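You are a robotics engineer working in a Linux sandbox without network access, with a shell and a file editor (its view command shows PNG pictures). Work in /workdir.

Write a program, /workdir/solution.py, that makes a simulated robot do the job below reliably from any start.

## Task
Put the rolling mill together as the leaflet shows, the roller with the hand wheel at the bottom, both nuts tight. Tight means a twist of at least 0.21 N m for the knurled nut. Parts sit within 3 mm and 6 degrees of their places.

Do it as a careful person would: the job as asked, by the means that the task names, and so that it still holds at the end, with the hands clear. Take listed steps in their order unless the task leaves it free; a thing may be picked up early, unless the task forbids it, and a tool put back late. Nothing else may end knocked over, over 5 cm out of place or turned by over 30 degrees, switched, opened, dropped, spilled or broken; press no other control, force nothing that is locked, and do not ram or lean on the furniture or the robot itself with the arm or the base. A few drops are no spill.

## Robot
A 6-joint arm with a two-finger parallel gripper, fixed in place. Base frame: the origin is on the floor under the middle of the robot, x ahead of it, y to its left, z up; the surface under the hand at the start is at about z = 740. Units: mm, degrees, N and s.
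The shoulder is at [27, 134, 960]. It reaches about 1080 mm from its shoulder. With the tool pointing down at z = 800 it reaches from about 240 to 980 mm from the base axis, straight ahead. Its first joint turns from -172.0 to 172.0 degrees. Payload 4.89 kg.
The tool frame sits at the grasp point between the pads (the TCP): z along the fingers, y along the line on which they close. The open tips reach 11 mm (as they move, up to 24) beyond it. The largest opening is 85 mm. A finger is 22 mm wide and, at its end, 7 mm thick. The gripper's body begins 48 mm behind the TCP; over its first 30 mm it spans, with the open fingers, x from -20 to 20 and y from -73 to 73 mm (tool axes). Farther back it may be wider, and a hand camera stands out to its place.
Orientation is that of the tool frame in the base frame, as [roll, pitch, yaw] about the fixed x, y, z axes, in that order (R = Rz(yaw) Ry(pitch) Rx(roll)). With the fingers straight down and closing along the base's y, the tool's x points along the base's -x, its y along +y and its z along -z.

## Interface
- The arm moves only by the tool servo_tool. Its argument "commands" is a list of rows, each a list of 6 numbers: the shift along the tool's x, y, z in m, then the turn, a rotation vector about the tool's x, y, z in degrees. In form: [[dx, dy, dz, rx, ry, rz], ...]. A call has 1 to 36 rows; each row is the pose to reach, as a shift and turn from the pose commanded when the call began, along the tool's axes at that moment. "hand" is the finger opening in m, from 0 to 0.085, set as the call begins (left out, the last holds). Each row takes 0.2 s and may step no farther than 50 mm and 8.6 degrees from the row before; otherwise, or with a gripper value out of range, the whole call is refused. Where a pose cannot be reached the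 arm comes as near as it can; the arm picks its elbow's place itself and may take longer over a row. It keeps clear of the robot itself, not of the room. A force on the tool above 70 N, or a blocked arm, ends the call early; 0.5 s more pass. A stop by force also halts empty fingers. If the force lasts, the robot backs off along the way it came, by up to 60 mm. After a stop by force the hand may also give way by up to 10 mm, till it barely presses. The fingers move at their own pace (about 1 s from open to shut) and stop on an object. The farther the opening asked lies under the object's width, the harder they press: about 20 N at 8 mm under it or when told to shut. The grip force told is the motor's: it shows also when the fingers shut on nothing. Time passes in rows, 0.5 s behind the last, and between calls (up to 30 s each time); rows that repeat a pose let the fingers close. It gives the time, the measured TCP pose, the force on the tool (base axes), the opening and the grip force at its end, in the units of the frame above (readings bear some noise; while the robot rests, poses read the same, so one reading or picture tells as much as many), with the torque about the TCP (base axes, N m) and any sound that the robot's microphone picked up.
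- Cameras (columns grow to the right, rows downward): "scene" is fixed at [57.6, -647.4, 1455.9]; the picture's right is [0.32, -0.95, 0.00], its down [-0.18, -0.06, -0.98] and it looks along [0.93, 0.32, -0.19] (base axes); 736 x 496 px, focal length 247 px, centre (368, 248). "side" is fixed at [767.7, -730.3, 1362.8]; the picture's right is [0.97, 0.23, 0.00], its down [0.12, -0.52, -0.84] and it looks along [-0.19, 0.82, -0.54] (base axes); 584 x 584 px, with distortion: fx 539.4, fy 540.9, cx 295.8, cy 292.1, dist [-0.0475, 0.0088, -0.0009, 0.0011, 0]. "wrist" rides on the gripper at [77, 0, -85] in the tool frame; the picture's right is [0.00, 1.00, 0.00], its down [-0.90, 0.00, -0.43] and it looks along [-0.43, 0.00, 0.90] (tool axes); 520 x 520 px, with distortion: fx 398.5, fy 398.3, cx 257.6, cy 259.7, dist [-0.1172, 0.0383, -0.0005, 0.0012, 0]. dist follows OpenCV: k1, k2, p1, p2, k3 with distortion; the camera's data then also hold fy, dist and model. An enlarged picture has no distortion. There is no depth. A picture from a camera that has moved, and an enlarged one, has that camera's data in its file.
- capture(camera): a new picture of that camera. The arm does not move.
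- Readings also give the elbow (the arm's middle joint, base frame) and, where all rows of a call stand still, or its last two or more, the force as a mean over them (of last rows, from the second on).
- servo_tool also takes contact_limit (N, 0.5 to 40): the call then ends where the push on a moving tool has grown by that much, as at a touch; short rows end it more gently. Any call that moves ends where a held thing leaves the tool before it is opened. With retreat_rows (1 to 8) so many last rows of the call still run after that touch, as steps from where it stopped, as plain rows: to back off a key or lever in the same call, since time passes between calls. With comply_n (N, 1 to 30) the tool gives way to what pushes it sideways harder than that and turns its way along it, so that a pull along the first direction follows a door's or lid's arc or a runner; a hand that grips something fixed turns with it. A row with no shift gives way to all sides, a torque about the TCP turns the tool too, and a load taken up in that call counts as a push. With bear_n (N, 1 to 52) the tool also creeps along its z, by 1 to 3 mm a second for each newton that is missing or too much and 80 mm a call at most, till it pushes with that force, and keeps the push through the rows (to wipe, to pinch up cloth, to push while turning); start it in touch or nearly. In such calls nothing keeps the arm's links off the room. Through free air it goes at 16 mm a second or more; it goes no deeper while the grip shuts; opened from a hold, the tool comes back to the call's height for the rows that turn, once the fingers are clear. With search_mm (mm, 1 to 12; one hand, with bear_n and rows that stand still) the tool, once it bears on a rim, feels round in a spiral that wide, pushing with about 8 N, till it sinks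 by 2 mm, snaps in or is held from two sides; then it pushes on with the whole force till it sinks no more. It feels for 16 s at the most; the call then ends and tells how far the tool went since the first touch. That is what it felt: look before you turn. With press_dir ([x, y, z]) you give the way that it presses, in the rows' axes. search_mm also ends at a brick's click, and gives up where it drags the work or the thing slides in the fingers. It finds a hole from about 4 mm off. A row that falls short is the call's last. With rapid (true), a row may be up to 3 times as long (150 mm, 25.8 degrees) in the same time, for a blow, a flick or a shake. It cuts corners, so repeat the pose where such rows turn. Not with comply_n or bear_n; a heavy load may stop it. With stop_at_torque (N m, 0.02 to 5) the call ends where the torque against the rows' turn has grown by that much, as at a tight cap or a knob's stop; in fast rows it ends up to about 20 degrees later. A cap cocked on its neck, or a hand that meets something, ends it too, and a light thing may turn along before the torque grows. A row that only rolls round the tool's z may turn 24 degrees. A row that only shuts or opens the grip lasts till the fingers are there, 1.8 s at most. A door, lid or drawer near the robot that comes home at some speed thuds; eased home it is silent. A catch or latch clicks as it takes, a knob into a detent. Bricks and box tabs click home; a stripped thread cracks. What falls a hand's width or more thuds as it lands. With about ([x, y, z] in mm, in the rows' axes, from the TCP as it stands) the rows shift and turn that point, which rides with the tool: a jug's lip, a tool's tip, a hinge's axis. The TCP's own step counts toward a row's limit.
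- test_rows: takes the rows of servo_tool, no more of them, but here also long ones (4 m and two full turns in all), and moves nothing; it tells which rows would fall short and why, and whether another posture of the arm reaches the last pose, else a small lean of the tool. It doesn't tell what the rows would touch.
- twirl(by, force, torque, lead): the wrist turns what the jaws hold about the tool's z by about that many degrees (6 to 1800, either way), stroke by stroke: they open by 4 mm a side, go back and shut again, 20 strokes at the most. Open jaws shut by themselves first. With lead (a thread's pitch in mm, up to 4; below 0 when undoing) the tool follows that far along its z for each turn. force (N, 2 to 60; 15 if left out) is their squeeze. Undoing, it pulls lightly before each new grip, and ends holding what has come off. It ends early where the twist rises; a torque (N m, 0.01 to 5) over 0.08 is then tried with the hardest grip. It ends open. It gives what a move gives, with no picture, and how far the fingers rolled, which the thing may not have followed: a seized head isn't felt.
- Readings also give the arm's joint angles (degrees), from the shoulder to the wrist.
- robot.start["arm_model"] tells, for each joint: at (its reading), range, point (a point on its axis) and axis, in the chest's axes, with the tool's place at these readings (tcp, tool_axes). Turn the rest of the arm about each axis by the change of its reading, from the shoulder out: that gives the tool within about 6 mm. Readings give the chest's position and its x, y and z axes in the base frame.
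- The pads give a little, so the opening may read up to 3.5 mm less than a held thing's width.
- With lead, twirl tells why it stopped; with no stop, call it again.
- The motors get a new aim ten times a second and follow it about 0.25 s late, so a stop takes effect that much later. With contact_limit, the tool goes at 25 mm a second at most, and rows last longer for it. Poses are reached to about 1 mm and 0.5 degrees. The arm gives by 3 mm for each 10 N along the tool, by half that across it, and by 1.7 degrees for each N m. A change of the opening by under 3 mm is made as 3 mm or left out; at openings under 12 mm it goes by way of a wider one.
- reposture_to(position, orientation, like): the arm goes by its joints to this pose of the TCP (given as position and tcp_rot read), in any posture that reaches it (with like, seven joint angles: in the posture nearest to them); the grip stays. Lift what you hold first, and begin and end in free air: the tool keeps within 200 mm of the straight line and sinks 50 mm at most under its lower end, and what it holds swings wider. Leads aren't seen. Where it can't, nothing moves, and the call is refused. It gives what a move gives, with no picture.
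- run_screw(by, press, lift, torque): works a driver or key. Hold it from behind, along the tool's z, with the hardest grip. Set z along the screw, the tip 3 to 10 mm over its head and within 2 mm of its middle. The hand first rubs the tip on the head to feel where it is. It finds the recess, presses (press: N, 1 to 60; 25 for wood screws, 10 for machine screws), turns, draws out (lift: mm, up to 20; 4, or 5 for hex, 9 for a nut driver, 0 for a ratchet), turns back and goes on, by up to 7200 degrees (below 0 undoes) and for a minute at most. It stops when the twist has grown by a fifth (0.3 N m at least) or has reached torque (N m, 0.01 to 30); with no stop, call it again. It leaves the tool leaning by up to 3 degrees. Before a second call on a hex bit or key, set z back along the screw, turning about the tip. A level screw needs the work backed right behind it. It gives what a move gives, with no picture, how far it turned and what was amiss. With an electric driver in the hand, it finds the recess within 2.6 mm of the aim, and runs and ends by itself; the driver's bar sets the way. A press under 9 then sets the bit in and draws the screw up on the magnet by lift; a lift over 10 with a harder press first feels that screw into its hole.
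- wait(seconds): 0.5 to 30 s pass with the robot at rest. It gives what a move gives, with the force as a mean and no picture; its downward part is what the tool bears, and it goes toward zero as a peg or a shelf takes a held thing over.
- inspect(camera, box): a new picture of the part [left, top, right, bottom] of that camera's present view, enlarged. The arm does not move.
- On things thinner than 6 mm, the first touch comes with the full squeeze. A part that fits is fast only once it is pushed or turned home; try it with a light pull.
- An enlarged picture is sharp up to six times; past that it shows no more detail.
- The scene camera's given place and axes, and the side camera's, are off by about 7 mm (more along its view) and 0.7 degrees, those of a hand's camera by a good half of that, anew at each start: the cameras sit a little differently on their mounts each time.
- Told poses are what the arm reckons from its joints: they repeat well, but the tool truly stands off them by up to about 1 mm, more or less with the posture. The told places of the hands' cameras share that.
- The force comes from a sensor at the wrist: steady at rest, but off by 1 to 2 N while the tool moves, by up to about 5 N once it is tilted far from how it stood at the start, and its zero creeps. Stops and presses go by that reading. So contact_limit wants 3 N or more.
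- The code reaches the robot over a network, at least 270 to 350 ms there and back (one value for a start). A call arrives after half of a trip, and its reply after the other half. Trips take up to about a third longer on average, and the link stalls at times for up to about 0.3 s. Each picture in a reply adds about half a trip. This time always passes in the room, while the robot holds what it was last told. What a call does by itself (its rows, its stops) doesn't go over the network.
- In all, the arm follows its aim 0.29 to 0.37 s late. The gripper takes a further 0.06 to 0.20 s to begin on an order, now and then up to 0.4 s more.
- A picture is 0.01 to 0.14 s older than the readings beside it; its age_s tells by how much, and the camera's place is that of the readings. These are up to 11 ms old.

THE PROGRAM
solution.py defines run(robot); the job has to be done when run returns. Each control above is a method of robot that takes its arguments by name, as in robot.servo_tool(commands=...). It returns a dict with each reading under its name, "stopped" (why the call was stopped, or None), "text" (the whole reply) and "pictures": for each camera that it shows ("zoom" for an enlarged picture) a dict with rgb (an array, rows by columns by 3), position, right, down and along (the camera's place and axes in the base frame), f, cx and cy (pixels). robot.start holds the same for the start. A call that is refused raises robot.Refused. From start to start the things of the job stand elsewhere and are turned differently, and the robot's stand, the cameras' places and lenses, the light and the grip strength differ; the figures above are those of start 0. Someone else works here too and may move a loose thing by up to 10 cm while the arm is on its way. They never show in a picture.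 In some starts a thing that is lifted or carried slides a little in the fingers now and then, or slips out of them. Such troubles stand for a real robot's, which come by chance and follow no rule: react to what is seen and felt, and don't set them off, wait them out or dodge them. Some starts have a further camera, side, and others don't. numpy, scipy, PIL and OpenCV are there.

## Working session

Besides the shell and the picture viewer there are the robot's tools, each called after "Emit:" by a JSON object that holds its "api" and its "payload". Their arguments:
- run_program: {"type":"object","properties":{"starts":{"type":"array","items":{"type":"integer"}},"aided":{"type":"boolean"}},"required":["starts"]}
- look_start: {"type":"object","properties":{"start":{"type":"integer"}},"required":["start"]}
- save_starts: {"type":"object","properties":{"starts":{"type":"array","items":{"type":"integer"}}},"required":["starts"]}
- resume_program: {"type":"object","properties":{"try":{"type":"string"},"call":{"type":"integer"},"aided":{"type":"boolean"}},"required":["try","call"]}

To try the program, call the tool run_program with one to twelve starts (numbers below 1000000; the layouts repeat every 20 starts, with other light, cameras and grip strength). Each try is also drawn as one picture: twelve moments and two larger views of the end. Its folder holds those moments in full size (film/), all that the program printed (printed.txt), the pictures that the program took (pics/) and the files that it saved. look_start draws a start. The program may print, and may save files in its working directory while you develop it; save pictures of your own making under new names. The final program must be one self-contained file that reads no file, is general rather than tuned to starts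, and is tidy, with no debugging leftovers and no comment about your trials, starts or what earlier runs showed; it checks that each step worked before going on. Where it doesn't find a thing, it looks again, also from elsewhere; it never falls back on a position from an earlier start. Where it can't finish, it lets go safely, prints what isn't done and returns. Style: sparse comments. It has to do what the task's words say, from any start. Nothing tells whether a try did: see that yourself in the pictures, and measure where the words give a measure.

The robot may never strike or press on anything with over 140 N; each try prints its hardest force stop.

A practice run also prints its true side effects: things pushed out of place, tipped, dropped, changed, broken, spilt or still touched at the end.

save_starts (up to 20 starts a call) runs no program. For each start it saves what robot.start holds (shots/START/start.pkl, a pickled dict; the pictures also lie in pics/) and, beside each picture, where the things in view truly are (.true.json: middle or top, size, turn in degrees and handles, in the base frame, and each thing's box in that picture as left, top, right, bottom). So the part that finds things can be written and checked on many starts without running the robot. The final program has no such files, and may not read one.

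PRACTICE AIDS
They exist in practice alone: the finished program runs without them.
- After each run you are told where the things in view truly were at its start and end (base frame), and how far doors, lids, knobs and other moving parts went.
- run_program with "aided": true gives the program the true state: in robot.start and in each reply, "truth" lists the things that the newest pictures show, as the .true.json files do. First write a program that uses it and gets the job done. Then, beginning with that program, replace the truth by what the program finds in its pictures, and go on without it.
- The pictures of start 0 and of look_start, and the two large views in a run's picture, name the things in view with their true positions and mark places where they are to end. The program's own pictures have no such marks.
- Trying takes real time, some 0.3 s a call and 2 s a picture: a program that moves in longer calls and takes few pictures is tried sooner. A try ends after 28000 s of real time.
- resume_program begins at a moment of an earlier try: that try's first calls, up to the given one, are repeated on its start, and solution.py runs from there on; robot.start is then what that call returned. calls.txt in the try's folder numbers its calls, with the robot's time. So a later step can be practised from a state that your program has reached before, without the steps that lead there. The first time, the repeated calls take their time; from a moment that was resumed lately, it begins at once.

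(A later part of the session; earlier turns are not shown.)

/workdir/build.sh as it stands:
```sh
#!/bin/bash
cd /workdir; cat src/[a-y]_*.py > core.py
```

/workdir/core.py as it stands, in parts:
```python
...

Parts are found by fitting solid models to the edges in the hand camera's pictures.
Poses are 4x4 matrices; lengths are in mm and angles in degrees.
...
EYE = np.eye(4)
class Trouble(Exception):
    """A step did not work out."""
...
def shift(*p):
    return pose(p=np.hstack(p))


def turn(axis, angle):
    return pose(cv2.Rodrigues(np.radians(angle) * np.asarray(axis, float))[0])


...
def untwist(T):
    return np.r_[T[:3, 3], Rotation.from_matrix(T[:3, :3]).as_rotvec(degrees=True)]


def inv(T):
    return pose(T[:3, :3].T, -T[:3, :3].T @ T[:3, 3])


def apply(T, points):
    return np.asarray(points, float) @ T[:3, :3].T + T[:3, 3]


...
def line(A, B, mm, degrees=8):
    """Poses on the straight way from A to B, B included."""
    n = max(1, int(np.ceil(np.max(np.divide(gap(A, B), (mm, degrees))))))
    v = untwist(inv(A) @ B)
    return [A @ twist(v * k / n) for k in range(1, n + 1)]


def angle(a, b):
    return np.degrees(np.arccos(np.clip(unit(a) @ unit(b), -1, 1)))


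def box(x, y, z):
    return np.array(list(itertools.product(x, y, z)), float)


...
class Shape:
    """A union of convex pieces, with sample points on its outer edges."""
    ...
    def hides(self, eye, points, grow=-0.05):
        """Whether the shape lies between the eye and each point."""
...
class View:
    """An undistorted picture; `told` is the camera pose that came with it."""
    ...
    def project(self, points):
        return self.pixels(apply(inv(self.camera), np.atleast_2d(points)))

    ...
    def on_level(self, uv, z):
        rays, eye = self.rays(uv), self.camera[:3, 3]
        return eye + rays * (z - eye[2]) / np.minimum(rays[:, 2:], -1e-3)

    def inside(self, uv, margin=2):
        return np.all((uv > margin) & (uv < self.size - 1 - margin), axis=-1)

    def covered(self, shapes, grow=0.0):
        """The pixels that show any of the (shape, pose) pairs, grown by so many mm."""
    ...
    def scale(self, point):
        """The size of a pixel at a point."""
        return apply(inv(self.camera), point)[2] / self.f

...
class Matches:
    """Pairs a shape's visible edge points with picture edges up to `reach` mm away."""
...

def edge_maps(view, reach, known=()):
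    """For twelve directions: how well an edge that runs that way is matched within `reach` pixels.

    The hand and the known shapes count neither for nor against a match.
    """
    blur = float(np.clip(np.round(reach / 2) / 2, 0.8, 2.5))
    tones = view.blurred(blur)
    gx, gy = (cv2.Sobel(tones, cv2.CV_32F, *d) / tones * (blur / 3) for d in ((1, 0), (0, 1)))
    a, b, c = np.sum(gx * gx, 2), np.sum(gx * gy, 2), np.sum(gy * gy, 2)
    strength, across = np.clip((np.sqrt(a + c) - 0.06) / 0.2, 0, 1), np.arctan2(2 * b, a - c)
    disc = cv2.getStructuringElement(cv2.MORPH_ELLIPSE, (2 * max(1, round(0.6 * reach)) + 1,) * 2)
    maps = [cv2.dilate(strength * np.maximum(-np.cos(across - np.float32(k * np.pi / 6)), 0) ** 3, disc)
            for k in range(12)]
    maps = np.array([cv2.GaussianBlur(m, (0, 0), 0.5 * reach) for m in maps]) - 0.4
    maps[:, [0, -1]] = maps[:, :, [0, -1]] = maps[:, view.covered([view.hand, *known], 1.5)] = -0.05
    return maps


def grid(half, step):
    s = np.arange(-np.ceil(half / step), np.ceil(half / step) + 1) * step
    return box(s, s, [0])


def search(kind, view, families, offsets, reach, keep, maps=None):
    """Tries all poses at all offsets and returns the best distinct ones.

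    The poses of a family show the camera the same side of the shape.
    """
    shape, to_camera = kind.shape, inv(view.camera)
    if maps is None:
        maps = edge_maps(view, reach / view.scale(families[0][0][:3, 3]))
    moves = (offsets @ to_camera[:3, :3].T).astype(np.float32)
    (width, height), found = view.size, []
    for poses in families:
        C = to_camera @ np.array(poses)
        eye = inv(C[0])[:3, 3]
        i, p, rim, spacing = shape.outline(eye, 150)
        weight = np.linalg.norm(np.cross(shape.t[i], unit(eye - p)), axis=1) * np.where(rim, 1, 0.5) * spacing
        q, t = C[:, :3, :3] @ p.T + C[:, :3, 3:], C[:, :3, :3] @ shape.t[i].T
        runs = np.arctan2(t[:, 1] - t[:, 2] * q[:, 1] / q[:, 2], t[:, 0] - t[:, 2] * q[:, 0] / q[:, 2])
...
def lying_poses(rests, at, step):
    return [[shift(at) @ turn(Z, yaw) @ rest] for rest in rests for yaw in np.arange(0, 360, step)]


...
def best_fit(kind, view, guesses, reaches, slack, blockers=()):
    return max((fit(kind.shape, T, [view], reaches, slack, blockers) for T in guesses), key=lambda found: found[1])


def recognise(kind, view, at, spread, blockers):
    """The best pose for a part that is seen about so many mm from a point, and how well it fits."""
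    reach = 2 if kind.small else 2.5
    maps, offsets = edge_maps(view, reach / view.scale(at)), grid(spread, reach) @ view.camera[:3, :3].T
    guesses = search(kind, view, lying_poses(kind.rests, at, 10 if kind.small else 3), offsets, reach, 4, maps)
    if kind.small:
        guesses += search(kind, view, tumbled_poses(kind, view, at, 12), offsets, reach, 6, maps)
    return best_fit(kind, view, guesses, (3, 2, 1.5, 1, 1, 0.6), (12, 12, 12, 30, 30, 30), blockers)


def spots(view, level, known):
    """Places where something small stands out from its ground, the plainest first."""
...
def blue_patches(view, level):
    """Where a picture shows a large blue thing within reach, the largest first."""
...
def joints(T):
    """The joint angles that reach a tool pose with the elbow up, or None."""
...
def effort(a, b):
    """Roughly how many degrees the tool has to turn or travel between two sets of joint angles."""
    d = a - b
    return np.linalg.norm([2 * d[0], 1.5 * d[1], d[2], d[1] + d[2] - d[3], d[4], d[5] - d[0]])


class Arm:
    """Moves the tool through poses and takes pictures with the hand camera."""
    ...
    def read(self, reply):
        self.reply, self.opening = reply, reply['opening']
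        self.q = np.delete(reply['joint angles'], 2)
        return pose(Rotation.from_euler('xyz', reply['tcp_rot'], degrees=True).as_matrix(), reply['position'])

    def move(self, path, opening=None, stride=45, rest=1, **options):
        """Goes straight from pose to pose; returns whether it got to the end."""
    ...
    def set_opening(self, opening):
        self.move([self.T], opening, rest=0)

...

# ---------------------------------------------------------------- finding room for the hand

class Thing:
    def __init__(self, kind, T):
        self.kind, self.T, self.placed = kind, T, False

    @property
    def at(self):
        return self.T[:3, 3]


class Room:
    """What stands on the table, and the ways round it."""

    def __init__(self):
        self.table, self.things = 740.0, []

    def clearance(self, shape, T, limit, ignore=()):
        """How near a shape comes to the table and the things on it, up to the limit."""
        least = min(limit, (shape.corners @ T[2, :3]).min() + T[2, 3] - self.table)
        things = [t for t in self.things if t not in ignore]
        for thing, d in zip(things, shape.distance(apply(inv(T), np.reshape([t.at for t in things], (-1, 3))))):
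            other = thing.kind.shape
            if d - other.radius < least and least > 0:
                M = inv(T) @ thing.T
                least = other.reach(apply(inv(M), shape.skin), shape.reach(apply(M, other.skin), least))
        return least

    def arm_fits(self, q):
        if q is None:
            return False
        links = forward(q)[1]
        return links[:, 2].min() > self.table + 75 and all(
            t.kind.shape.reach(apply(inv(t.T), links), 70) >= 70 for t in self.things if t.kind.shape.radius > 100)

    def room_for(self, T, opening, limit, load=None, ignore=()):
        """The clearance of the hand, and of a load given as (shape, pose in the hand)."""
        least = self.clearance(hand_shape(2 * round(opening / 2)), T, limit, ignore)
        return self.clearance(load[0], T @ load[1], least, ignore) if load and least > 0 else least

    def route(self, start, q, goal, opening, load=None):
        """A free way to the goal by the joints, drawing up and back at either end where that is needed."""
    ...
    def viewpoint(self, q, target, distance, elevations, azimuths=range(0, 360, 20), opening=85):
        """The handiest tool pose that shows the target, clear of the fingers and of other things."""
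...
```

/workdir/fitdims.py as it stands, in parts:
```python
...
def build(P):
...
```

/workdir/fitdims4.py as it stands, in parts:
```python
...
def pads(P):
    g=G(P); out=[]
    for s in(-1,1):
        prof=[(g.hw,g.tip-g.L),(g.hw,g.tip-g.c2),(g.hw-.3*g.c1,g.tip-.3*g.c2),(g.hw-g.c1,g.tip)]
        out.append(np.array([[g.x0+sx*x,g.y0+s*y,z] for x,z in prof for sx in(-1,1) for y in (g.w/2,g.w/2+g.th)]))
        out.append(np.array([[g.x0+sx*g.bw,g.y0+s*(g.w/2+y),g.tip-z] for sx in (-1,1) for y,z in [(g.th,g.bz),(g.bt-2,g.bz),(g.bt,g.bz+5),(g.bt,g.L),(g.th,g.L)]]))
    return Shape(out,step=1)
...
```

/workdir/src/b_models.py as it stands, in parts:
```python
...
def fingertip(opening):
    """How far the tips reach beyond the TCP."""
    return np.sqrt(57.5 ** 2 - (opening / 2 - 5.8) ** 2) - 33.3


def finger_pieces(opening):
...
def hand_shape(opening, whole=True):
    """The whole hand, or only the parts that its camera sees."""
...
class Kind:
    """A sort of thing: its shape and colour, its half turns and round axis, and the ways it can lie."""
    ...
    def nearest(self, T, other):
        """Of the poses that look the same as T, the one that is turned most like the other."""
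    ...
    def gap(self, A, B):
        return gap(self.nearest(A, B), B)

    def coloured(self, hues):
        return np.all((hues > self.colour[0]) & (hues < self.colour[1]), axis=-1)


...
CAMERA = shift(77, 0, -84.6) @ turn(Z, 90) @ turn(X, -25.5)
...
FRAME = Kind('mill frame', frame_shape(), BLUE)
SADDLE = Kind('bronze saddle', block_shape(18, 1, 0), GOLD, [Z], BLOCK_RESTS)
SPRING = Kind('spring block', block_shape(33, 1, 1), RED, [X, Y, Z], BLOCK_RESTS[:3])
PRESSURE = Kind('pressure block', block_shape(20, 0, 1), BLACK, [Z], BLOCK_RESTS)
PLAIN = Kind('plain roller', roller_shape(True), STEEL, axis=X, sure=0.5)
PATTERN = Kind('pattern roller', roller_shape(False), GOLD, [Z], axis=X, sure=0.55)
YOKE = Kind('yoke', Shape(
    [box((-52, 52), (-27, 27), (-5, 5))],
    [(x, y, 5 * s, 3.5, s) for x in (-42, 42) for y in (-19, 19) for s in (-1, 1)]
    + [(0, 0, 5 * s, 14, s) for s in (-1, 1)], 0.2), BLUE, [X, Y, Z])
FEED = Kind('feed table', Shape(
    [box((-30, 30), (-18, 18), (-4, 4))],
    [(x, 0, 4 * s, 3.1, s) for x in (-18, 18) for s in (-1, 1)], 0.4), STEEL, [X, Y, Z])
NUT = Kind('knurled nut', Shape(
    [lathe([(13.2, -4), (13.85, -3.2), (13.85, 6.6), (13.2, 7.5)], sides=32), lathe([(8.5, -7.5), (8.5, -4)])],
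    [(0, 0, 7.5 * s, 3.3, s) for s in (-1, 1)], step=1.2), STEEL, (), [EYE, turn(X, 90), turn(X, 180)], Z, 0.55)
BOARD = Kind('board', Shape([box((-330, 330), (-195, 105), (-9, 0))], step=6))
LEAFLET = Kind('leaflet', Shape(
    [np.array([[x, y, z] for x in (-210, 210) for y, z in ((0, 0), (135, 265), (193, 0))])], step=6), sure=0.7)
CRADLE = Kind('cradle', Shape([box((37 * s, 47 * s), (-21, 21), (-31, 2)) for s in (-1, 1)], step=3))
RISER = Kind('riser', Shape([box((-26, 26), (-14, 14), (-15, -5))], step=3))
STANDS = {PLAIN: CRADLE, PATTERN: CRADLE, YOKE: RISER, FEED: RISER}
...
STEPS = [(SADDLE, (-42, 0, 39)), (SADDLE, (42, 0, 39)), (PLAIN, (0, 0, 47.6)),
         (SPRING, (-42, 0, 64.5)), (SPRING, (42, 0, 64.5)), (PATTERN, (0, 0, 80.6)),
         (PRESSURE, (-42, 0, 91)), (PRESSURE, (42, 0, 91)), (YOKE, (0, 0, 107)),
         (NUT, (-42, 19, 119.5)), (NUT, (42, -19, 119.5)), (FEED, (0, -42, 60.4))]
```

```bash
cd /workdir; python3 - <<'E'
s=open('src/f_room.py').read()
old=s[s.index('class Thing:'):s.index('    def clearance(')]
new='''class Thing:
    """Something on the table; `place` is its pose in the mill's frame, once it belongs to the mill."""

    def __init__(self, kind, T, place=None):
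        self.kind, self.T, self.place = kind, T, place

    @property
    def at(self):
        return self.T[:3, 3]


class Room:
    """What stands on the table, and the ways round it."""

    def __init__(self):
        self.table, self.things, self.mill = TABLE, [], EYE

    def move_mill(self, T):
        self.mill = T
        for thing in self.things:
            if thing.place is not None:
                thing.T = T @ thing.place

    def loose(self):
        return [t for t in self.things if t.place is None and t.kind.colour]

    def lacks(self, kind):
        return sum(t.kind is kind for t in self.things) < sum(k is kind for k, _ in STEPS)

    def shapes(self, *ignore):
        """All that can hide something."""
        return [(t.kind.shape, t.T) for t in self.things if t not in ignore and t.kind is not BOARD]

'''
s=s.replace(old,new)
s=s.replace("# ---------------------------------------------------------------- finding room for the hand\n","# ---------------------------------------------------------------- finding room for the hand\n\nTABLE, BOARD_HEIGHT = 740, 9\n\n")
open('src/f_room.py','w').write(s)
s=open('src/d_search.py').read()
s=s.replace('''    return best_fit(kind, view, guesses, (3, 2, 1.5, 1, 1, 0.6), (12, 12, 12, 30, 30, 30), blockers)''','''    return best_fit(kind, view, guesses, (3, 2, 1.5, 1, 1, 0.6), kind.slack(12, 30), blockers)''')
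open('src/d_search.py','w').write(s)
s=open('src/b_models.py').read()
s=s.replace('''    def coloured(self''','''    def slack(self, mm, degrees):
        return np.r_[mm * np.ones(3), degrees * (np.ones(3) if self.axis is None else 1.001 - self.axis)]

    def coloured(self''')
open('src/b_models.py','w').write(s)
E
cat > src/g_scout.py <<'E'


# ---------------------------------------------------------------- finding things

PADS = Kind('finger pads', Shape(finger_pieces(85.2), step=1))
FIRST_ROUND = [(40, -20), (-220, -20), (280, -20)]
SECOND_ROUND = [(130, -130), (130, 80), (370, 90), (370, -130), (-110, -130), (-110, 80), (-330, -20)]


class Scout:
    """Finds things with the hand camera and keeps the room up to date."""

    def __init__(self, arm, room):
        self.arm, self.room, self.board_hue = arm, room, None

    def go(self, T, opening=85, load=None):
        path = None if T is None else self.room.route(self.arm.T, self.arm.q, T, opening, load)
        return path is not None and self.arm.move(path, None if load else opening)

    def face(self, target, distance, elevations=(80, 68), azimuths=range(0, 360, 20)):
        return self.go(self.room.viewpoint(self.arm.q, target, distance, elevations, azimuths))

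    def calibrate(self, view):
        """The open finger pads show how the camera really sits on the hand."""
        view.camera, steps = view.told, np.arange(-18, 18.1, 1.5)
        guesses = search(PADS, view, [[view.told @ inv(CAMERA)]], box(steps, steps, steps), 1.5, 1,
                         edge_maps(view, 5, []))
        T, share = best_fit(PADS, view, guesses, (2, 1.5, 1, 1, 0.6, 0.5, 0.5), (30, 30, 30, 1, 1, 1), None)
        if share > PADS.sure:
            self.arm.mount = inv(CAMERA) @ inv(T) @ view.told
            view.camera = view.told @ self.arm.mount
        return share > PADS.sure

    def find_mill(self):
        """Stays above the tallest things until the frame and the leaflet are known."""
        room, pictures = self.room, self.arm.robot.start['pictures']
        hints = [p for name in ('scene', 'side') if name in pictures
                 for p in blue_patches(View(pictures[name]), TABLE + 40)[:2]]
        hints += [apply(turn(Z, a), [r, 0, TABLE + 40]) for r in (620, 800) for a in (20, 0, -20, -40, -60, 40)]
        room.table = TABLE + 270
        for hint in hints:
            view = self.face(hint, 400) and self.arm.look()
            if not view or not self.calibrate(view):
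                continue
            on_board = np.r_[hint[:2], TABLE + BOARD_HEIGHT]
            guesses = search(FRAME, view, lying_poses([EYE], on_board, 5), grid(160, 5), 6, 5, edge_maps(view, 6))
            T, share = best_fit(FRAME, view, guesses, (8, 5, 3, 2), (30, 30, 6, 1, 1, 30))
            if share > FRAME.sure and view.inside(view.project(T[:3, 3]), 80)[0]:
                room.things = [Thing(FRAME, T, EYE), Thing(BOARD, T)]
                room.move_mill(T)
                if self.refit_mill(self.arm.look(apply(T, 40 * Z), 125), 8):
                    return self.find_leaflet()
        raise Trouble('the mill frame was not found')

    def refit_mill(self, view, reach=3, blockers=()):
        room = self.room
        level = shift(room.mill[:3, 3]) @ turn(Z, np.degrees(np.arctan2(room.mill[1, 0], room.mill[0, 0])))
        others = room.shapes(room.things[0]) + list(blockers)
        T, share = fit(FRAME.shape, room.mill, [view], (reach, 2, 1.2, 0.8, 0.6), (10, 10, 2, 0.3, 0.3, 5), others, level)
        if share > 0.45:
            room.move_mill(T)
        return share > 0.45

    def find_leaflet(self):
        room, F = self.room, self.room.mill
        poses = [[F @ shift(0, 170, -BOARD_HEIGHT) @ turn(Z, yaw)] for yaw in range(-15, 16)]
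        for station in FIRST_ROUND + SECOND_ROUND:
            view = self.face(apply(F, [*station, 0]), 430) and self.arm.look()
            if not view:
                continue
            known = room.shapes()
            guesses = search(LEAFLET, view, poses, grid(150, 3) @ F[:3, :3].T, 3, 6, edge_maps(view, 3, known))
            T, share = best_fit(LEAFLET, view, guesses, (4, 3, 2), (30, 30, 0.5, 0.2, 0.2, 30), known)
            bare = view.covered([(BOARD.shape, F)]) & ~view.covered([view.hand, *known])
            if share > LEAFLET.sure and view.inside(view.project(T[:3, 3]), 0)[0] and bare.any():
                room.things.append(Thing(LEAFLET, T))
                room.table, self.board_hue = F[2, 3] - BOARD_HEIGHT, np.median(view.hues()[bare], axis=0)
                return
        raise Trouble('the leaflet was not found, so it is not safe to reach down')

    def tinted(self, kind, view, T):
        shown = view.covered([(kind.shape, T)]) & ~view.covered([view.hand])
        return shown.any() and kind.coloured(np.median(view.hues()[shown], axis=0) - self.board_hue)

    def in_sight(self, view, at, radius, ignore=()):
        """Whether the camera sees most of a ball."""
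        points = at + 0.6 * radius * np.vstack([view.camera[:3, :2].T, -view.camera[:3, :2].T])
        return view.inside(view.project(points)).all() and not any(
            shape.hides(apply(inv(T), view.camera[:3, 3]), apply(inv(T), points)).sum() > 1
            for shape, T in [view.hand, *self.room.shapes(*ignore)])

    def identify(self, kinds, at):
        """Enlarges a place and notes the part that lies there, if it is of one of these kinds."""
        view = self.arm.look(at, max(k.shape.radius for k in kinds) * 1.1 + 16)
        (u, v), r = view.project(at)[0].astype(int), int(14 / view.scale(at))
        hues = view.hues()[max(v - r, 0):v + r, max(u - r, 0):u + r] - self.board_hue
        found = []
        for kind in kinds:
            if hues.size and kind.coloured(hues).mean() > 0.2 and not any(share > 0.78 for share, _, _ in found):
                T, share = recognise(kind, view, at, 12 if kind.small else 16, self.room.shapes())
                if share > kind.sure and self.tinted(kind, view, T):
                    found.append((share, kind, T))
        if found:
            _, kind, T = max(found, key=lambda f: f[0])
            self.room.things.append(Thing(kind, T))
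            stand = STANDS.get(kind)
            if stand and T[2, 3] + stand.shape.low[2] > self.room.mill[2, 3] - 5:
                self.room.things.append(Thing(stand, T))
        return bool(found)

    def scan(self, faintest):
        """Drops the parts that are gone from the present view and adds those that are new in it."""
        room, view = self.room, self.arm.look()
        for thing in room.loose():
            kind = thing.kind
            if self.in_sight(view, thing.at, kind.shape.radius, [thing]) and fit(
                    kind.shape, thing.T, [view], (2.5, 1.5), kind.slack(3, 3), room.shapes(thing))[1] < 0.4:
                room.things.remove(thing)
        level = room.mill[2, 3] + 8
        middle = view.on_level(view.size / 2, level + 12)[0]
        for kind in filter(room.lacks, (PLAIN, PATTERN, YOKE, FEED)):
            known = [(t.kind.shape, t.T) for t in room.things if t.kind not in (BOARD, CRADLE, RISER)]
            guesses = search(kind, view, lying_poses([EYE], middle, 6), grid(270, 6), 5, 4, edge_maps(view, 5, known))
            fits = [fit(kind.shape, T, [view], (6, 4, 2.5, 1.5), kind.slack(20, 10), known) for T in guesses]
            for T, share in sorted(fits, key=lambda f: -f[1]):
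                if (share > 0.6 * kind.sure and view.inside(view.project(apply(T, kind.shape.corners)), 0).all()
                        and self.tinted(kind, view, T) and self.identify([kind], T[:3, 3])):
                    break
        for strength, at in spots(view, level, room.shapes()):
            kinds = list(filter(room.lacks, (NUT, SPRING, SADDLE, PRESSURE)))
            x, y, _ = apply(inv(room.mill), at)
            if (kinds and strength > faintest and abs(x) < 480 and -260 < y < 330 and self.in_sight(view, at, 30)
                    and all(np.linalg.norm(t.at - at) > 20 for t in room.loose())):
                self.identify(kinds, at)

    def survey(self, kinds, near=None):
        """Looks over the table until all parts of these kinds are known; returns whether they are."""
        F = self.room.mill
        stations = [(apply(F, [*s, 0]), 430, (80, 68), 0.56) for s in FIRST_ROUND]
        stations += [(apply(F, [*s, 0]), 340, (65, 80), 0.42) for s in SECOND_ROUND]
        if near is not None:
            stations.insert(0, (np.r_[near[:2], F[2, 3]], 400, (80, 68, 55), 0.56))
        for target, distance, elevations, faintest in stations:
            if any(map(self.room.lacks, kinds)) and self.face(target, distance, elevations):
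                self.scan(faintest)
        return not any(map(self.room.lacks, kinds))

    def refresh(self, thing):
        """Looks for a part about where it was; returns whether it is there."""
        kind, blockers = thing.kind, self.room.shapes(thing)
        view = self.arm.look(thing.at, kind.shape.radius * 1.1 + 12)
        T, share = fit(kind.shape, thing.T, [view], (4, 3, 2, 1.2, 0.8, 0.6), kind.slack(8, 15), blockers)
        if kind.small or share < kind.sure:
            T, share = max((T, share), recognise(kind, view, thing.at, 8, blockers), key=lambda f: f[1])
        if share > 0.85 * kind.sure and self.tinted(kind, view, T):
            thing.T = kind.nearest(T, thing.T)
            return True
        return False
E
cat > src/h_grips.py <<'E'


# ---------------------------------------------------------------- choosing grips

ALONG_X, ALONG_Y, ALONG_Z = turn(Z, 90), EYE, turn(X, 90)
STANDOFF = 55


class Grip:
    """The tool's pose on a part. The jaws close along `line`; their tips reach `depth` past `centre`."""

    def __init__(self, line, width, depth, lean=0, roll=0, centre=(0, 0, 0), cost=0):
        self.width, self.cost = width, cost
        self.tool = shift(centre) @ line @ turn(Y, 180 + lean) @ turn(Z, roll) @ shift(0, 0, depth - fingertip(width))


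def grips(line, width, depths, leans=(0,), rolls=(0, 180), centre=(0, 0, 0)):
    return [Grip(line, width, depth, lean, roll, centre, 12 * rank)
            for rank, depth in enumerate(depths) for lean in leans for roll in rolls]


def block_grips(height):
    return [grip for line, width in ((ALONG_X, 20.8), (ALONG_Y, 32), (ALONG_Z, height))
            for grip in grips(line, width, (5, 2, -1), range(0, 360, 15))]


# Grips with which a part can go into the mill, and all that serve to set it down another way.
FITTING = {SADDLE: grips(ALONG_X, 20.8, (3, 1)), SPRING: grips(ALONG_X, 20.8, (-3, -6)),
           PRESSURE: grips(ALONG_X, 20.8, (-1.5,)), PLAIN: grips(ALONG_Y, 32, (9, 6), centre=8 * X),
           PATTERN: grips(ALONG_Y, 32, (9, 6)), YOKE: grips(ALONG_Y, 54, (5, 3)),
           NUT: grips(ALONG_Y, 27.7, (4.5,), rolls=range(0, 360, 45), centre=1.75 * Z),
           FEED: grips(ALONG_X, 60, (4, 2, 0), (20,), (0,))}
HANDLING = {SADDLE: block_grips(18), SPRING: block_grips(33), PRESSURE: block_grips(20),
            NUT: grips(ALONG_Y, 27.7, (5, 2, 0), range(0, 360, 15), centre=1.75 * Z),
            PLAIN: grips(ALONG_Y, 32, (9, 5), (-30, -15, 0, 15, 30), centre=8 * X),
            PATTERN: grips(ALONG_Y, 32, (9, 5), (-30, -15, 0, 15, 30)),
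            YOKE: grips(ALONG_Y, 54, (3, 0), (-40, -20, 0, 20, 40)),
            FEED: grips(ALONG_Y, 36, (2, 0), (-40, -20, 0, 20, 40)) + grips(ALONG_X, 60, (2, 0), (-40, -20, 0, 20, 40))}


class Plan:
    """How to take a part; with `rest`, it is to be set down in that attitude and taken anew."""

    def __init__(self, grip, twin, opening, rest=None):
        self.grip, self.twin, self.opening, self.rest = grip, twin, opening, rest


def lean_of(T):
    return angle(T[:3, 2], -Z)


def room_to_take(room, thing, T, width, opening):
    """The hand's clearance on its way in and as it closes; below zero if the arm cannot do it."""
    back = T @ shift(-STANDOFF * Z)
    if not all(room.arm_fits(joints(S)) for S in (T, back, shift(40 * Z) @ T)):
        return -1
    least = 4
    for S, jaws in [(T, width), (T, opening)] + [(T @ shift(-d * Z), opening) for d in (12, 30, STANDOFF)]:
        least = room.room_for(S, jaws, least, ignore=[thing]) if least > 0 else least
    return least


def cheapest(room, thing, options):
    """Of (cost, grip, twin, rest) options, the best that has room, counting a tight squeeze as a cost."""
    best, plan = np.inf, None
    for cost, grip, twin, rest in sorted(options, key=lambda option: option[0]):
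        for margin, extra in ((16, 0), (8, 15)):
            if cost + extra < best:
                clear = room_to_take(room, thing, thing.T @ twin @ grip.tool, grip.width, grip.width + margin)
                if clear >= 1.5 and cost + extra + 10 * (4 - clear) < best:
                    best, plan = cost + extra + 10 * (4 - clear), Plan(grip, twin, grip.width + margin, rest)
    return plan


def plan_fitting(room, q, thing, goal):
    options = []
    for grip in FITTING[thing.kind]:
        end = joints(goal @ grip.tool)
        if not room.arm_fits(end) or joints(shift(110 * Z) @ goal @ grip.tool) is None:
            continue
        for twin in thing.kind.twins:
            T = thing.T @ twin @ grip.tool
            start = joints(T) if lean_of(T) < 50 else None
            if start is not None:
                travel = effort(q, start) + effort(start, end) + 2 * abs(end[5])
                options.append((grip.cost + lean_of(T) + 0.05 * travel, grip, twin, None))
    return cheapest(room, thing, options)


def plan_turning(room, q, thing):
    """A grip with which the part can be set down as nearly upright as possible."""
    kind = thing.kind
    for rest in kind.rests:
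        options = []
        for grip, twin in itertools.product(HANDLING[kind], kind.twins):
            T, down = thing.T @ twin @ grip.tool, rest @ grip.tool
            leans = np.array([lean_of(T), lean_of(down)])
            start = joints(T) if leans.max() < 66 else None
            if start is None:
                continue
            tips = apply(down, hand_shape(2 * round(grip.width / 2)).corners)[:, 2].min()
            spare = tips - apply(rest, kind.shape.corners)[:, 2].min()
            if spare > 1.5:
                cost = grip.cost + np.linalg.norm(leans) + 10 * max(0, 3 - spare) + 0.05 * effort(q, start)
                options.append((cost + 40 * (min(T[2, 0], down[2, 0]) < -0.3), grip, twin, rest))
        plan = cheapest(room, thing, options)
        if plan:
            return plan
    return None


def free_place(room, q, kind, rest, held, opening):
    """A pose on the board, well away from all else, in which the hand can leave the part that it holds."""
    F, lying = room.mill, shift(-apply(rest, kind.shape.corners)[:, 2].min() * Z) @ rest
    points = apply(F, box(range(-130, 281, 20), range(-150, 61, 20), [12]))
    space = np.min([shape.distance(apply(inv(T), points)) for shape, T in room.shapes()], axis=0)
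    merit = np.minimum(space, 75) - 0.1 * np.maximum(np.hypot(*points[:, :2].T) - 650, 0)
    for point in points[np.argsort(-merit)[:40]]:
        poses = [shift(point - 12 * Z) @ turn(Z, yaw) @ lying for yaw in range(0, 360, 20)]
        reached = [(T, joints(T @ inv(held))) for T in poses]
        for T, there in sorted((r for r in reached if r[1] is not None), key=lambda r: effort(q, r[1])):
            tool, raised = T @ inv(held), shift(15 * Z)
            if (room.arm_fits(there) and joints(tool @ shift(-STANDOFF * Z)) is not None
                    and room.room_for(raised @ tool, opening, 14, (kind.shape, held)) >= 14):
                return T
    return None
E
cat > src/i_job.py <<'E'


# ---------------------------------------------------------------- the job

SQUEEZE = 14
# How far above its place a part begins to be a close fit.
ENTRY = {SADDLE: 72, SPRING: 54, PRESSURE: 21, PLAIN: 17, PATTERN: 17, YOKE: 17.1, NUT: 7.1, FEED: 6.6}


class Job:
    def __init__(self, robot):
        self.arm, self.room = Arm(robot), Room()
        self.scout = Scout(self.arm, self.room)
        self.part = self.held = self.width = None

    def load(self):
        return self.part.kind.shape, self.held

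    def holding(self):
        return self.width - 5 < self.arm.opening < self.width + 2.5

    def carry(self, path, **options):
        """Moves the part that is held; returns whether the move ran to its end."""
        done = self.arm.move(path, **options)
        if not self.holding():
            raise Trouble(f'the {self.part.kind.name} slipped out of the fingers')
        return done

    def carry_to(self, T):
        path = self.room.route(self.arm.T, self.arm.q, T, self.width, self.load())
        if path is None or not self.carry(path, stride=30):
            raise Trouble(f'there is no free way for the {self.part.kind.name}')

    def let_go(self, margin=8):
        """Opens a little and draws back; the part is noted where it is left."""
        arm, part = self.arm, self.part
        part.T = arm.T @ self.held
        arm.set_opening(min(self.width + margin, 85))
        self.room.things.append(part)
        self.part = None
        self.draw_back()

    def draw_back(self):
        arm = self.arm
        way = next((d for d in range(STANDOFF, 130, 10)
                    if self.room.room_for(arm.T @ shift(-d * Z), 85, 8) >= 8), STANDOFF)
        arm.move([arm.T @ shift(-12 * Z), arm.T @ shift(-way * Z)], stride=20)

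    def approach(self, thing, goal):
        """Brings the open hand before a part and looks at it from there, until the plan suits what is seen."""
        arm, room = self.arm, self.room
        for _ in range(4):
            plan = plan_fitting(room, arm.q, thing, goal) or plan_turning(room, arm.q, thing)
            if plan is None:
                raise Trouble(f'the hand has no room to take the {thing.kind.name}')
            before = thing.T @ plan.twin @ plan.grip.tool
            if not self.scout.go(before @ shift(-STANDOFF * Z), plan.opening):
                raise Trouble(f'there is no free way to the {thing.kind.name}')
            if not self.scout.refresh(thing):
                room.things.remove(thing)
                self.lost_at = thing.at
                raise Trouble(f'the {thing.kind.name} is no longer where it was')
            T = thing.T @ plan.twin @ plan.grip.tool
            if np.all(np.less(gap(T, before), (10, 15))) and room_to_take(room, thing, T, plan.grip.width, plan.opening) > 0:
                return plan
        raise Trouble(f'the pose of the {thing.kind.name} is unclear')

    def take(self, thing, plan):
        arm, kind = self.arm, thing.kind
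        T = thing.T @ plan.twin @ plan.grip.tool
        arm.move([T @ shift(-40 * Z)], stride=15)
        if not arm.move(line(arm.T, T @ shift(-6 * Z), 5) + line(T @ shift(-6 * Z), T, 2), contact_limit=6):
            if gap(arm.T, T)[0] > 3.5:
                self.draw_back()
                raise Trouble(f'the fingers met something on their way to the {kind.name}')
            arm.move([arm.T @ shift(-1.5 * Z)])
        self.width = plan.grip.width
        arm.set_opening(self.width - SQUEEZE)
        if not self.holding():
            arm.set_opening(plan.opening)
            self.draw_back()
            raise Trouble(f'the fingers did not close on the {kind.name}')
        self.room.things.remove(thing)
        self.part, self.held = thing, inv(arm.T) @ thing.T @ plan.twin
        self.carry(line(arm.T, shift(8 * Z) @ arm.T, 4) + [shift(40 * Z) @ arm.T], stride=16)

    def sight_part(self, view):
        """Finds how the part sits between the pads."""
        kind, tool = self.part.kind, view.told @ inv(CAMERA)
        T, blockers = tool @ self.held, self.room.shapes()
        closing = np.abs(self.held[1, :3]) > 0.7
        slack = kind.slack(1, 1) * np.r_[np.where(closing, 1, 6), np.where(closing, 15, 2)]
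        steps = np.arange(-9, 9.1, 1.5)
        poses = [[T @ turn(self.held[1, :3], a)] for a in range(-36, 37, 4)]
        guesses = search(kind, view, poses, box(steps, [0], steps) @ tool[:3, :3].T, 1.5, 4,
                         edge_maps(view, 1.5 / view.scale(T[:3, 3])))
        T, share = best_fit(kind, view, [T] + guesses, (2.5, 1.5, 1, 0.6, 0.5), slack, blockers)
        if share < 0.6 * kind.sure:
            raise Trouble(f'the {kind.name} is not seen in the hand')
        self.held = kind.nearest(inv(tool) @ T, self.held)

    def look_at_part(self, radius):
        return self.arm.look((self.arm.T @ self.held)[:3, 3], radius)

    def set_down(self, rest):
        arm, kind = self.arm, self.part.kind
        T = free_place(self.room, arm.q, kind, rest, self.held, self.width + 12)
        if T is None:
            raise Trouble(f'there is no free place for the {kind.name}')
        self.carry_to(shift(30 * Z) @ T @ inv(self.held))
        self.sight_part(self.look_at_part(kind.shape.radius + 12))
        tool = T @ inv(self.held)
        self.carry([shift(15 * Z) @ tool], stride=10)
        self.carry(line(arm.T, shift(4 * Z) @ tool, 4) + line(shift(4 * Z) @ tool, shift(-2 * Z) @ tool, 1),
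                   contact_limit=4)
        self.let_go(12)

    def fetch(self, kind, place):
        """Ends with a part in the hand, held so that it can go to its place."""
        room = self.room
        for _ in range(4):
            if not any(t.kind is kind for t in room.loose()):
                self.scout.survey([kind], self.lost_at)
            things = [t for t in room.loose() if t.kind is kind]
            if not things:
                raise Trouble(f'no {kind.name} was found')
            thing = min(things, key=lambda t: np.linalg.norm(t.at - (room.mill @ place)[:3, 3]))
            plan = self.approach(thing, room.mill @ place)
            self.take(thing, plan)
            if plan.rest is None:
                return
            self.set_down(plan.rest)
        raise Trouble(f'the {kind.name} could not be turned upright')

    def tool_for(self, place, height):
        return self.room.mill @ shift(height * Z) @ place @ inv(self.held)

    def aim(self, place, height):
        """Lines the part up over its place, by pictures that show both it and the frame."""
        kind = self.part.kind
        for _ in range(4):
            view = self.look_at_part(kind.shape.radius + 40)
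            self.sight_part(view)
            if not self.scout.refit_mill(view, 3, [(kind.shape, self.arm.T @ self.held)]):
                raise Trouble('the mill frame is not where it was')
            tool = self.tool_for(place, height)
            miss = np.abs(apply(inv(self.room.mill) @ tool @ self.held, kind.shape.corners)
                          - apply(inv(self.room.mill) @ self.arm.T @ self.held, kind.shape.corners)).max(0)
            self.carry([tool], stride=10, rest=2)
            if miss[:2].max() < 0.5 and miss[2] < 2:
                return

    def lowest(self, place):
        """How far above its place the part still is when the hand can go no lower."""
        return next((h + 0.5 for h in np.arange(30, -0.1, -0.5)
                     if self.room.room_for(self.tool_for(place, h), self.width + 2, 1.5) < 1.5), 0)

    def lower(self, place, end):
        """Lowers the part until it touches; returns how high above its place it then is."""
        entry = ENTRY[self.part.kind]
        now = (inv(self.room.mill @ place) @ self.arm.T @ self.held)[2, 3]
        heights = []
        while now > end:
            now = max(end, now - (4 if end + 7 < now < entry - 3 else 1))
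            heights.append(now)
        self.carry([self.tool_for(place, h) for h in heights], contact_limit=7)
        return (inv(self.room.mill @ place) @ self.arm.T @ self.held)[2, 3]

    def insert(self, place):
        kind = self.part.kind
        entry = ENTRY[kind]
        clear = max(entry + 10, 130 - place[2, 3] - kind.shape.low[2]) if kind is not FEED else entry + 10
        self.carry_to(self.tool_for(place, clear))
        for _ in range(3):
            self.aim(place, entry + 3)
            end = self.lowest(place) or -1.5
            height = self.lower(place, end)
            if height < max(end, 0) + 2.5 or kind is NUT and height < entry + 1.5:
                return
            self.carry([self.tool_for(place, entry + 5)], stride=10)
        raise Trouble(f'the {kind.name} does not go in')

    def screw(self, place):
        arm = self.arm
        for _ in range(4):
            arm.T = arm.read(arm.robot.twirl(by=1800, force=20, torque=0.33, lead=1))
            if arm.reply['stopped']:
                break

    def check(self, thing, place):
        """Looks whether a part sits in its place; if so, it now belongs to the mill."""
        room, kind = self.room, thing.kind
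        thing.T = room.mill @ place
        view = self.arm.look(thing.at, kind.shape.radius + 40)
        self.scout.refit_mill(view)
        T, share = fit(kind.shape, room.mill @ place, [view], (2.5, 1.5, 1, 0.6), kind.slack(2, 3), room.shapes(thing))
        thing.place = place
        return T, share

    def step(self, kind, place):
        self.lost_at = None
        for _ in range(3):
            try:
                self.fetch(kind, place)
                thing = self.part
                self.insert(place)
                if kind is NUT:
                    self.screw(place)
                self.let_go()
                self.check(thing, place)
                return
            except Trouble as trouble:
                print(trouble)
                if self.part:
                    raise
        raise Trouble(f'the {kind.name} is not in its place')


def run(robot):
    job = Job(robot)
    job.scout.find_mill()
    job.scout.survey({kind for kind, _ in STEPS})
    for kind, place in STEPS:
        job.step(kind, shift(place))
E
python3 - <<'E'
s=open('/workdir/src/d_search.py').read()
s=s.replace("def edge_maps(view, reach, known=()):","def edge_maps(view, reach, known=None):")
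s=s.replace("""    The hand and the known shapes count neither for nor against a match.""","""    What the known shapes cover counts neither for nor against a match.""")
s=s.replace("def edge_maps(view, reach, known=None):","def edge_maps(view, reach, known):")
s=s.replace("view.covered([view.hand, *known], 1.5)] = -0.05","view.covered(known, 1.5)] = -0.05")
s=s.replace("""def search(kind, view, families, offsets, reach, keep, maps=None):""","""def search(kind, view, families, offsets, reach, keep, maps):""")
s=s.replace("""    if maps is None:
        maps = edge_maps(view, reach / view.scale(families[0][0][:3, 3]))
""","")
s=s.replace("maps, offsets = edge_maps(view, reach / view.scale(at)), grid","maps, offsets = edge_maps(view, reach / view.scale(at), [view.hand]), grid")
open('/workdir/src/d_search.py','w').write(s)
s=open('/workdir/src/g_scout.py').read()
s=s.replace("6, 5, edge_maps(view, 6))","6, 5,\n                             edge_maps(view, 6, [view.hand]))")
s=s.replace("edge_maps(view, 3, known))","edge_maps(view, 3, [view.hand, *known]))").replace("edge_maps(view, 5, known))","edge_maps(view, 5, [view.hand, *known]))")
open('/workdir/src/g_scout.py','w').write(s)
s=open('/workdir/src/i_job.py').read()
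s=s.replace("view.scale(T[:3, 3])))","view.scale(T[:3, 3]), [view.hand]))")
open('/workdir/src/i_job.py','w').write(s)
E
cat > wrap.py <<'E'


# ---- development logging
import pickle, time, traceback
_log=open('log.txt','w'); _S={'robot':None,'n':0,'views':{}, 'job':None,'t0':time.time()}
np.set_printoptions(precision=2,suppress=True,linewidth=200)
def L(*a):
    print(*a,file=_log); _log.flush()
class _Robot:
    def __init__(s,r): s._r=r; s.start=r.start
    def __getattr__(s,n):
        f=getattr(s._r,n)
        def call(**k):
            r=f(**k); _S['n']+=1; _S['reply']=r
            if n!='inspect':
                o={a:b for a,b in k.items() if a!='commands'}
                L(f"  [{_S['n']}] {n} {len(k.get('commands',[]))} {o} t={r['time']:.0f} p={r['position']} F={r['contact_force']} op={r['opening']} g={r['grasp_force']}",('STOP '+str(r['stopped'])) if r['stopped'] else '', r['text'] if n=='twirl' else '', r.get('sound') or '')
            return r
        return call
def _draw(view,items,name):
    im=np.clip(255*(view.rgb[:,:,::-1]/255.)**(1/1.3),0,255).astype(np.uint8).copy()
    for shape,T,bl in items:
        m=Matches(view,shape,T,0.8,bl)
        if not m.count: continue
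        for (u,v),w,o in zip(view.project(apply(T,m.p)),m.weight,m.offset):
            cv2.circle(im,(int(u*16),int(v*16)),12,(0,255,0) if w>0.2 and abs(o)<max(0.35,0.8*m.mm) else (255,0,255),-1,cv2.LINE_AA,4)
    cv2.imwrite(name+'.jpg',im)
_look=Arm.look
def look(s,*a,**k):
    v=_look(s,*a,**k); v.n=_S['n']; v.fits={}; _flush(); _S['view']=v
    j=_S['job']; p=dict(_S['reply']['pictures']['zoom']); p['rgb']=cv2.imencode('.png',p['rgb'])[1]
    v.rec=dict(pic=p,mount=s.mount,opening=s.opening,things=[(t.kind.name,t.T,t.place) for t in j.room.things],mill=j.room.mill,held=j.held,part=j.part and j.part.kind.name,truth=_S['reply'].get('truth'),hue=j.scout.board_hue)
    pickle.dump(v.rec,open(f'v{v.n:03d}.pkl','wb'))
    return v
Arm.look=look
def _flush():
    v=_S.get('view')
    if v is not None: _draw(v,[f[1:] for f in v.fits.values()],f'o{v.n:03d}')
_fit=fit
def fit(shape,T,views,reaches=(4,2.5,1.5,.8,.6),slack=(30,)*6,blockers=(),anchor=None):
    T,s=_fit(shape,T,views,reaches,slack,blockers,anchor); v=views[0]
    if s>v.fits.get(id(shape),(0,))[0]: v.fits[id(shape)]=(s,shape,T,blockers)
    return T,s
_names={id(k.shape):k.name for k in globals().copy().values() if isinstance(k,Kind)}
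def _shares():
    v=_S['view']; return f'v{v.n} '+' '.join(f'{_names[i]}={f[0]:.2f}' for i,f in v.fits.items())
def _rel(T): return untwist(inv(_S['job'].room.mill)@T)
def _hook(cls,name,after):
    f=getattr(cls,name)
    def g(s,*a,**k):
        try: r=f(s,*a,**k)
        except Trouble as e:
            L(f'{name}: TROUBLE {e}',_shares()); raise
        L(f'{name}:',*after(s,r,*a,**k)); return r
    setattr(cls,name,g)
_hook(Scout,'calibrate',lambda s,r,v:(r,untwist(s.arm.mount),_shares()))
_hook(Scout,'refit_mill',lambda s,r,*a:(r,untwist(s.room.mill),_shares()))
_hook(Scout,'find_leaflet',lambda s,r:(_rel(s.room.things[-1].T),s.board_hue,_shares()))
_hook(Scout,'identify',lambda s,r,k,at:(r,_rel(shift(at))[:3],_shares()))
_hook(Scout,'survey',lambda s,r,*a:(r,*[f'\n    {t.kind.name} {_rel(t.T)[:3]} tilt {angle(t.kind.nearest(t.T,EYE)[:3,2],Z):.0f}' for t in s.room.loose()]))
_hook(Scout,'refresh',lambda s,r,t:(r,_rel(t.T),_shares()))
_hook(Job,'approach',lambda s,r,t,g:(t.kind.name,'direct' if r.rest is None else f'rest {untwist(r.rest)[3:]}',f'w={r.grip.width} open={r.opening} cost={r.grip.cost} lean={lean_of(t.T@r.twin@r.grip.tool):.0f}'))
_hook(Job,'take',lambda s,r,*a:(untwist(s.held),_S['reply']['torque']))
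_hook(Job,'sight_part',lambda s,r,v:(untwist(s.held),_shares()))
_hook(Job,'aim',lambda s,r,p,h:(_rel(s.arm.T@s.held),))
_hook(Job,'lower',lambda s,r,p,e:(f'end {e:.1f} got {r:.1f}',))
_hook(Job,'check',lambda s,r,t,p:(t.kind.name,untwist(inv(s.room.mill@p)@r[0]),_shares(),f"real {time.time()-_S['t0']:.0f}"))
_init=Job.__init__
def init(s,r): _init(s,r); _S['job']=s
Job.__init__=init
_run=run
def run(robot):
    try: _run(_Robot(robot))
    except Exception: L(traceback.format_exc()); print(traceback.format_exc()[-300:])
    _flush()
E
cat > mk.sh <<'E'
#!/bin/bash
cd /workdir; ./build.sh; cat core.py wrap.py > solution.py; python3 -c "import core"
E
chmod +x mk.sh; ./mk.sh; python3 - <<'E'
import sys; sys.path.insert(0,'/workdir')
from core import *
np.set_printoptions(precision=2,suppress=True)
print(FITTING[FEED][0].tool, (FITTING[FEED][0].tool@CAMERA)[:3,3])
E
```

```text
[[-0.   -1.   -0.    0.  ]
 [-0.94  0.   -0.34  5.08]
 [ 0.34  0.   -0.94 13.96]
 [ 0.    0.    0.    1.  ]] [ -0.   -38.34 119.8 ]
```

```bash
cd /workdir; python3 - <<'E'
s=open('src/h_grips.py').read()
s=s.replace("(4, 2, 0), (20,), (0,))}","(4, 2, 0), (-20,), (0,))}")
open('src/h_grips.py','w').write(s)
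s=open('src/i_job.py').read()
s=s.replace("""        clear = max(entry + 10, 130 - place[2, 3] - kind.shape.low[2]) if kind is not FEED else entry + 10
        self.carry_to(self.tool_for(place, clear))
""","""        before = shift(0, -35, entry + 10) if kind is FEED else shift((130 - place[2, 3] - kind.shape.low[2]) * Z)
        self.carry_to(self.tool_for(before @ place, 0))
""")
open('src/i_job.py','w').write(s)
E
./mk.sh
```

```text
(no output)
```

Emit:
{"api": "run_program", "payload": {"starts": [0,3]}}

```text
start 0: the program ran to its end; ended at 382 s after 178 calls; force stops 0; side effects: none; picture: runs/008_start0/film.png
truly, at the start (base frame, mm): bronze saddle middle [555.0, -88.0, 758.0], turned 17.0 degrees; bronze saddle middle [723.0, 52.0, 758.0], turned 114.0 degrees; spring block middle [672.0, -206.0, 765.0], turned -72.0 degrees; spring block middle [909.0, 5.0, 756.0], turned 149.0 degrees; pressure block middle [686.0, -16.0, 759.0], turned 0.0 degrees; pressure block middle [789.0, 85.0, 750.0], turned -86.0 degrees; plain roller middle [505.0, 262.0, 780.0], turned -136.0 degrees; pattern roller middle [436.0, 210.0, 780.0], turned -135.0 degrees; mill yoke middle [390.0, 136.0, 764.0], turned -45.0 degrees; feed table middle [723.0, -168.0, 763.0], turned -45.0 degrees; knurled nut middle [611.0, -153.0, 756.0], turned -60.0 degrees; knurled nut middle [671.0, -117.0, 756.0], turned -45.0 degrees; mill frame middle [599.0, 76.0, 808.0], turned -45.0 degrees; beige job board middle [574.0, 51.0, 760.0], turned -45.0 degrees
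truly, at the end (base frame, mm): bronze saddle middle [635.0, 53.0, 788.0], turned -45.0 degrees; bronze saddle middle [576.0, 112.0, 788.0], turned 135.0 degrees; spring block middle [576.0, 112.0, 813.0], turned -45.0 degrees; spring block middle [635.0, 53.0, 813.0], turned 135.0 degrees; pressure block middle [577.0, 112.0, 840.0], turned 135.0 degrees; pressure block middle [539.0, 5.0, 759.0], turned 127.0 degrees; plain roller middle [614.0, 74.0, 796.0], turned -147.0 degrees; pattern roller middle [606.0, 83.0, 829.0], turned -137.0 degrees; mill yoke middle [390.0, 136.0, 764.0], turned -45.0 degrees; feed table middle [723.0, -168.0, 763.0], turned -45.0 degrees; knurled nut middle [611.0, -153.0, 756.0], turned -60.0 degrees; knurled nut middle [671.0, -117.0, 756.0], turned -45.0 degrees; mill frame middle [599.0, 76.0, 808.0], turned -45.0 degrees; beige job board middle [574.0, 51.0, 760.0], turned -45.0 degrees; rolling mill leaflet middle [776.0, 274.0, 873.0], turned -44.0 degrees
the pressure block slipped out of the fingers
ry_to
    if path is None or not self.carry(path, stride=30):
                           ~~~~~~~~~~^^^^^^^^^^^^^^^^^
  File "solution.py", line 1055, in carry
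    raise Trouble(f'the {self.part.kind.name} slipped out of the fingers')
<run_path>.Trouble: the pressure block slipped out of the fingers

start 3: the program ran to its end; ended at 823 s after 248 calls; force stops 0; side effects: none; picture: runs/008_start3/film.png
truly, at the start (base frame, mm): bronze saddle middle [773.0, -204.0, 758.0], turned 139.0 degrees; bronze saddle middle [746.0, 64.0, 758.0], turned 95.0 degrees; spring block middle [740.0, -57.0, 765.0], turned 57.0 degrees; spring block middle [755.0, 163.0, 761.0], turned 116.0 degrees; pressure block middle [537.0, 25.0, 759.0], turned -125.0 degrees; pressure block middle [834.0, -20.0, 759.0], turned 92.0 degrees; plain roller middle [540.0, 297.0, 780.0], turned -136.0 degrees; pattern roller middle [472.0, 245.0, 780.0], turned -135.0 degrees; mill yoke middle [426.0, 171.0, 764.0], turned -45.0 degrees; feed table middle [758.0, -133.0, 763.0], turned -45.0 degrees; knurled nut middle [598.0, -37.0, 756.0], turned -173.0 degrees; knurled nut middle [702.0, -186.0, 756.0], turned 127.0 degrees
truly, at the end (base frame, mm): bronze saddle middle [671.0, 88.0, 788.0], turned 135.0 degrees; bronze saddle middle [612.0, 148.0, 788.0], turned -45.0 degrees; spring block middle [612.0, 147.0, 813.0], turned 135.0 degrees; spring block middle [671.0, 88.0, 813.0], turned 135.0 degrees; pressure block middle [612.0, 148.0, 840.0], turned -45.0 degrees; pressure block middle [671.0, 88.0, 840.0], turned 136.0 degrees; plain roller middle [650.0, 110.0, 796.0], turned -147.0 degrees; pattern roller middle [641.0, 118.0, 829.0], turned -138.0 degrees; mill yoke middle [641.0, 119.0, 856.0], turned -45.0 degrees; feed table middle [612.0, 89.0, 809.0], turned 135.0 degrees; knurled nut middle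 [625.0, 161.0, 868.0], turned -156.0 degrees; knurled nut middle [658.0, 75.0, 868.0], turned 122.0 degrees; mill frame middle [634.0, 111.0, 808.0], turned -45.0 degrees; beige job board middle [610.0, 86.0, 760.0], turned -45.0 degrees; rolling mill leaflet middle [860.0, 250.0, 873.0], turned -44.0 degrees
```

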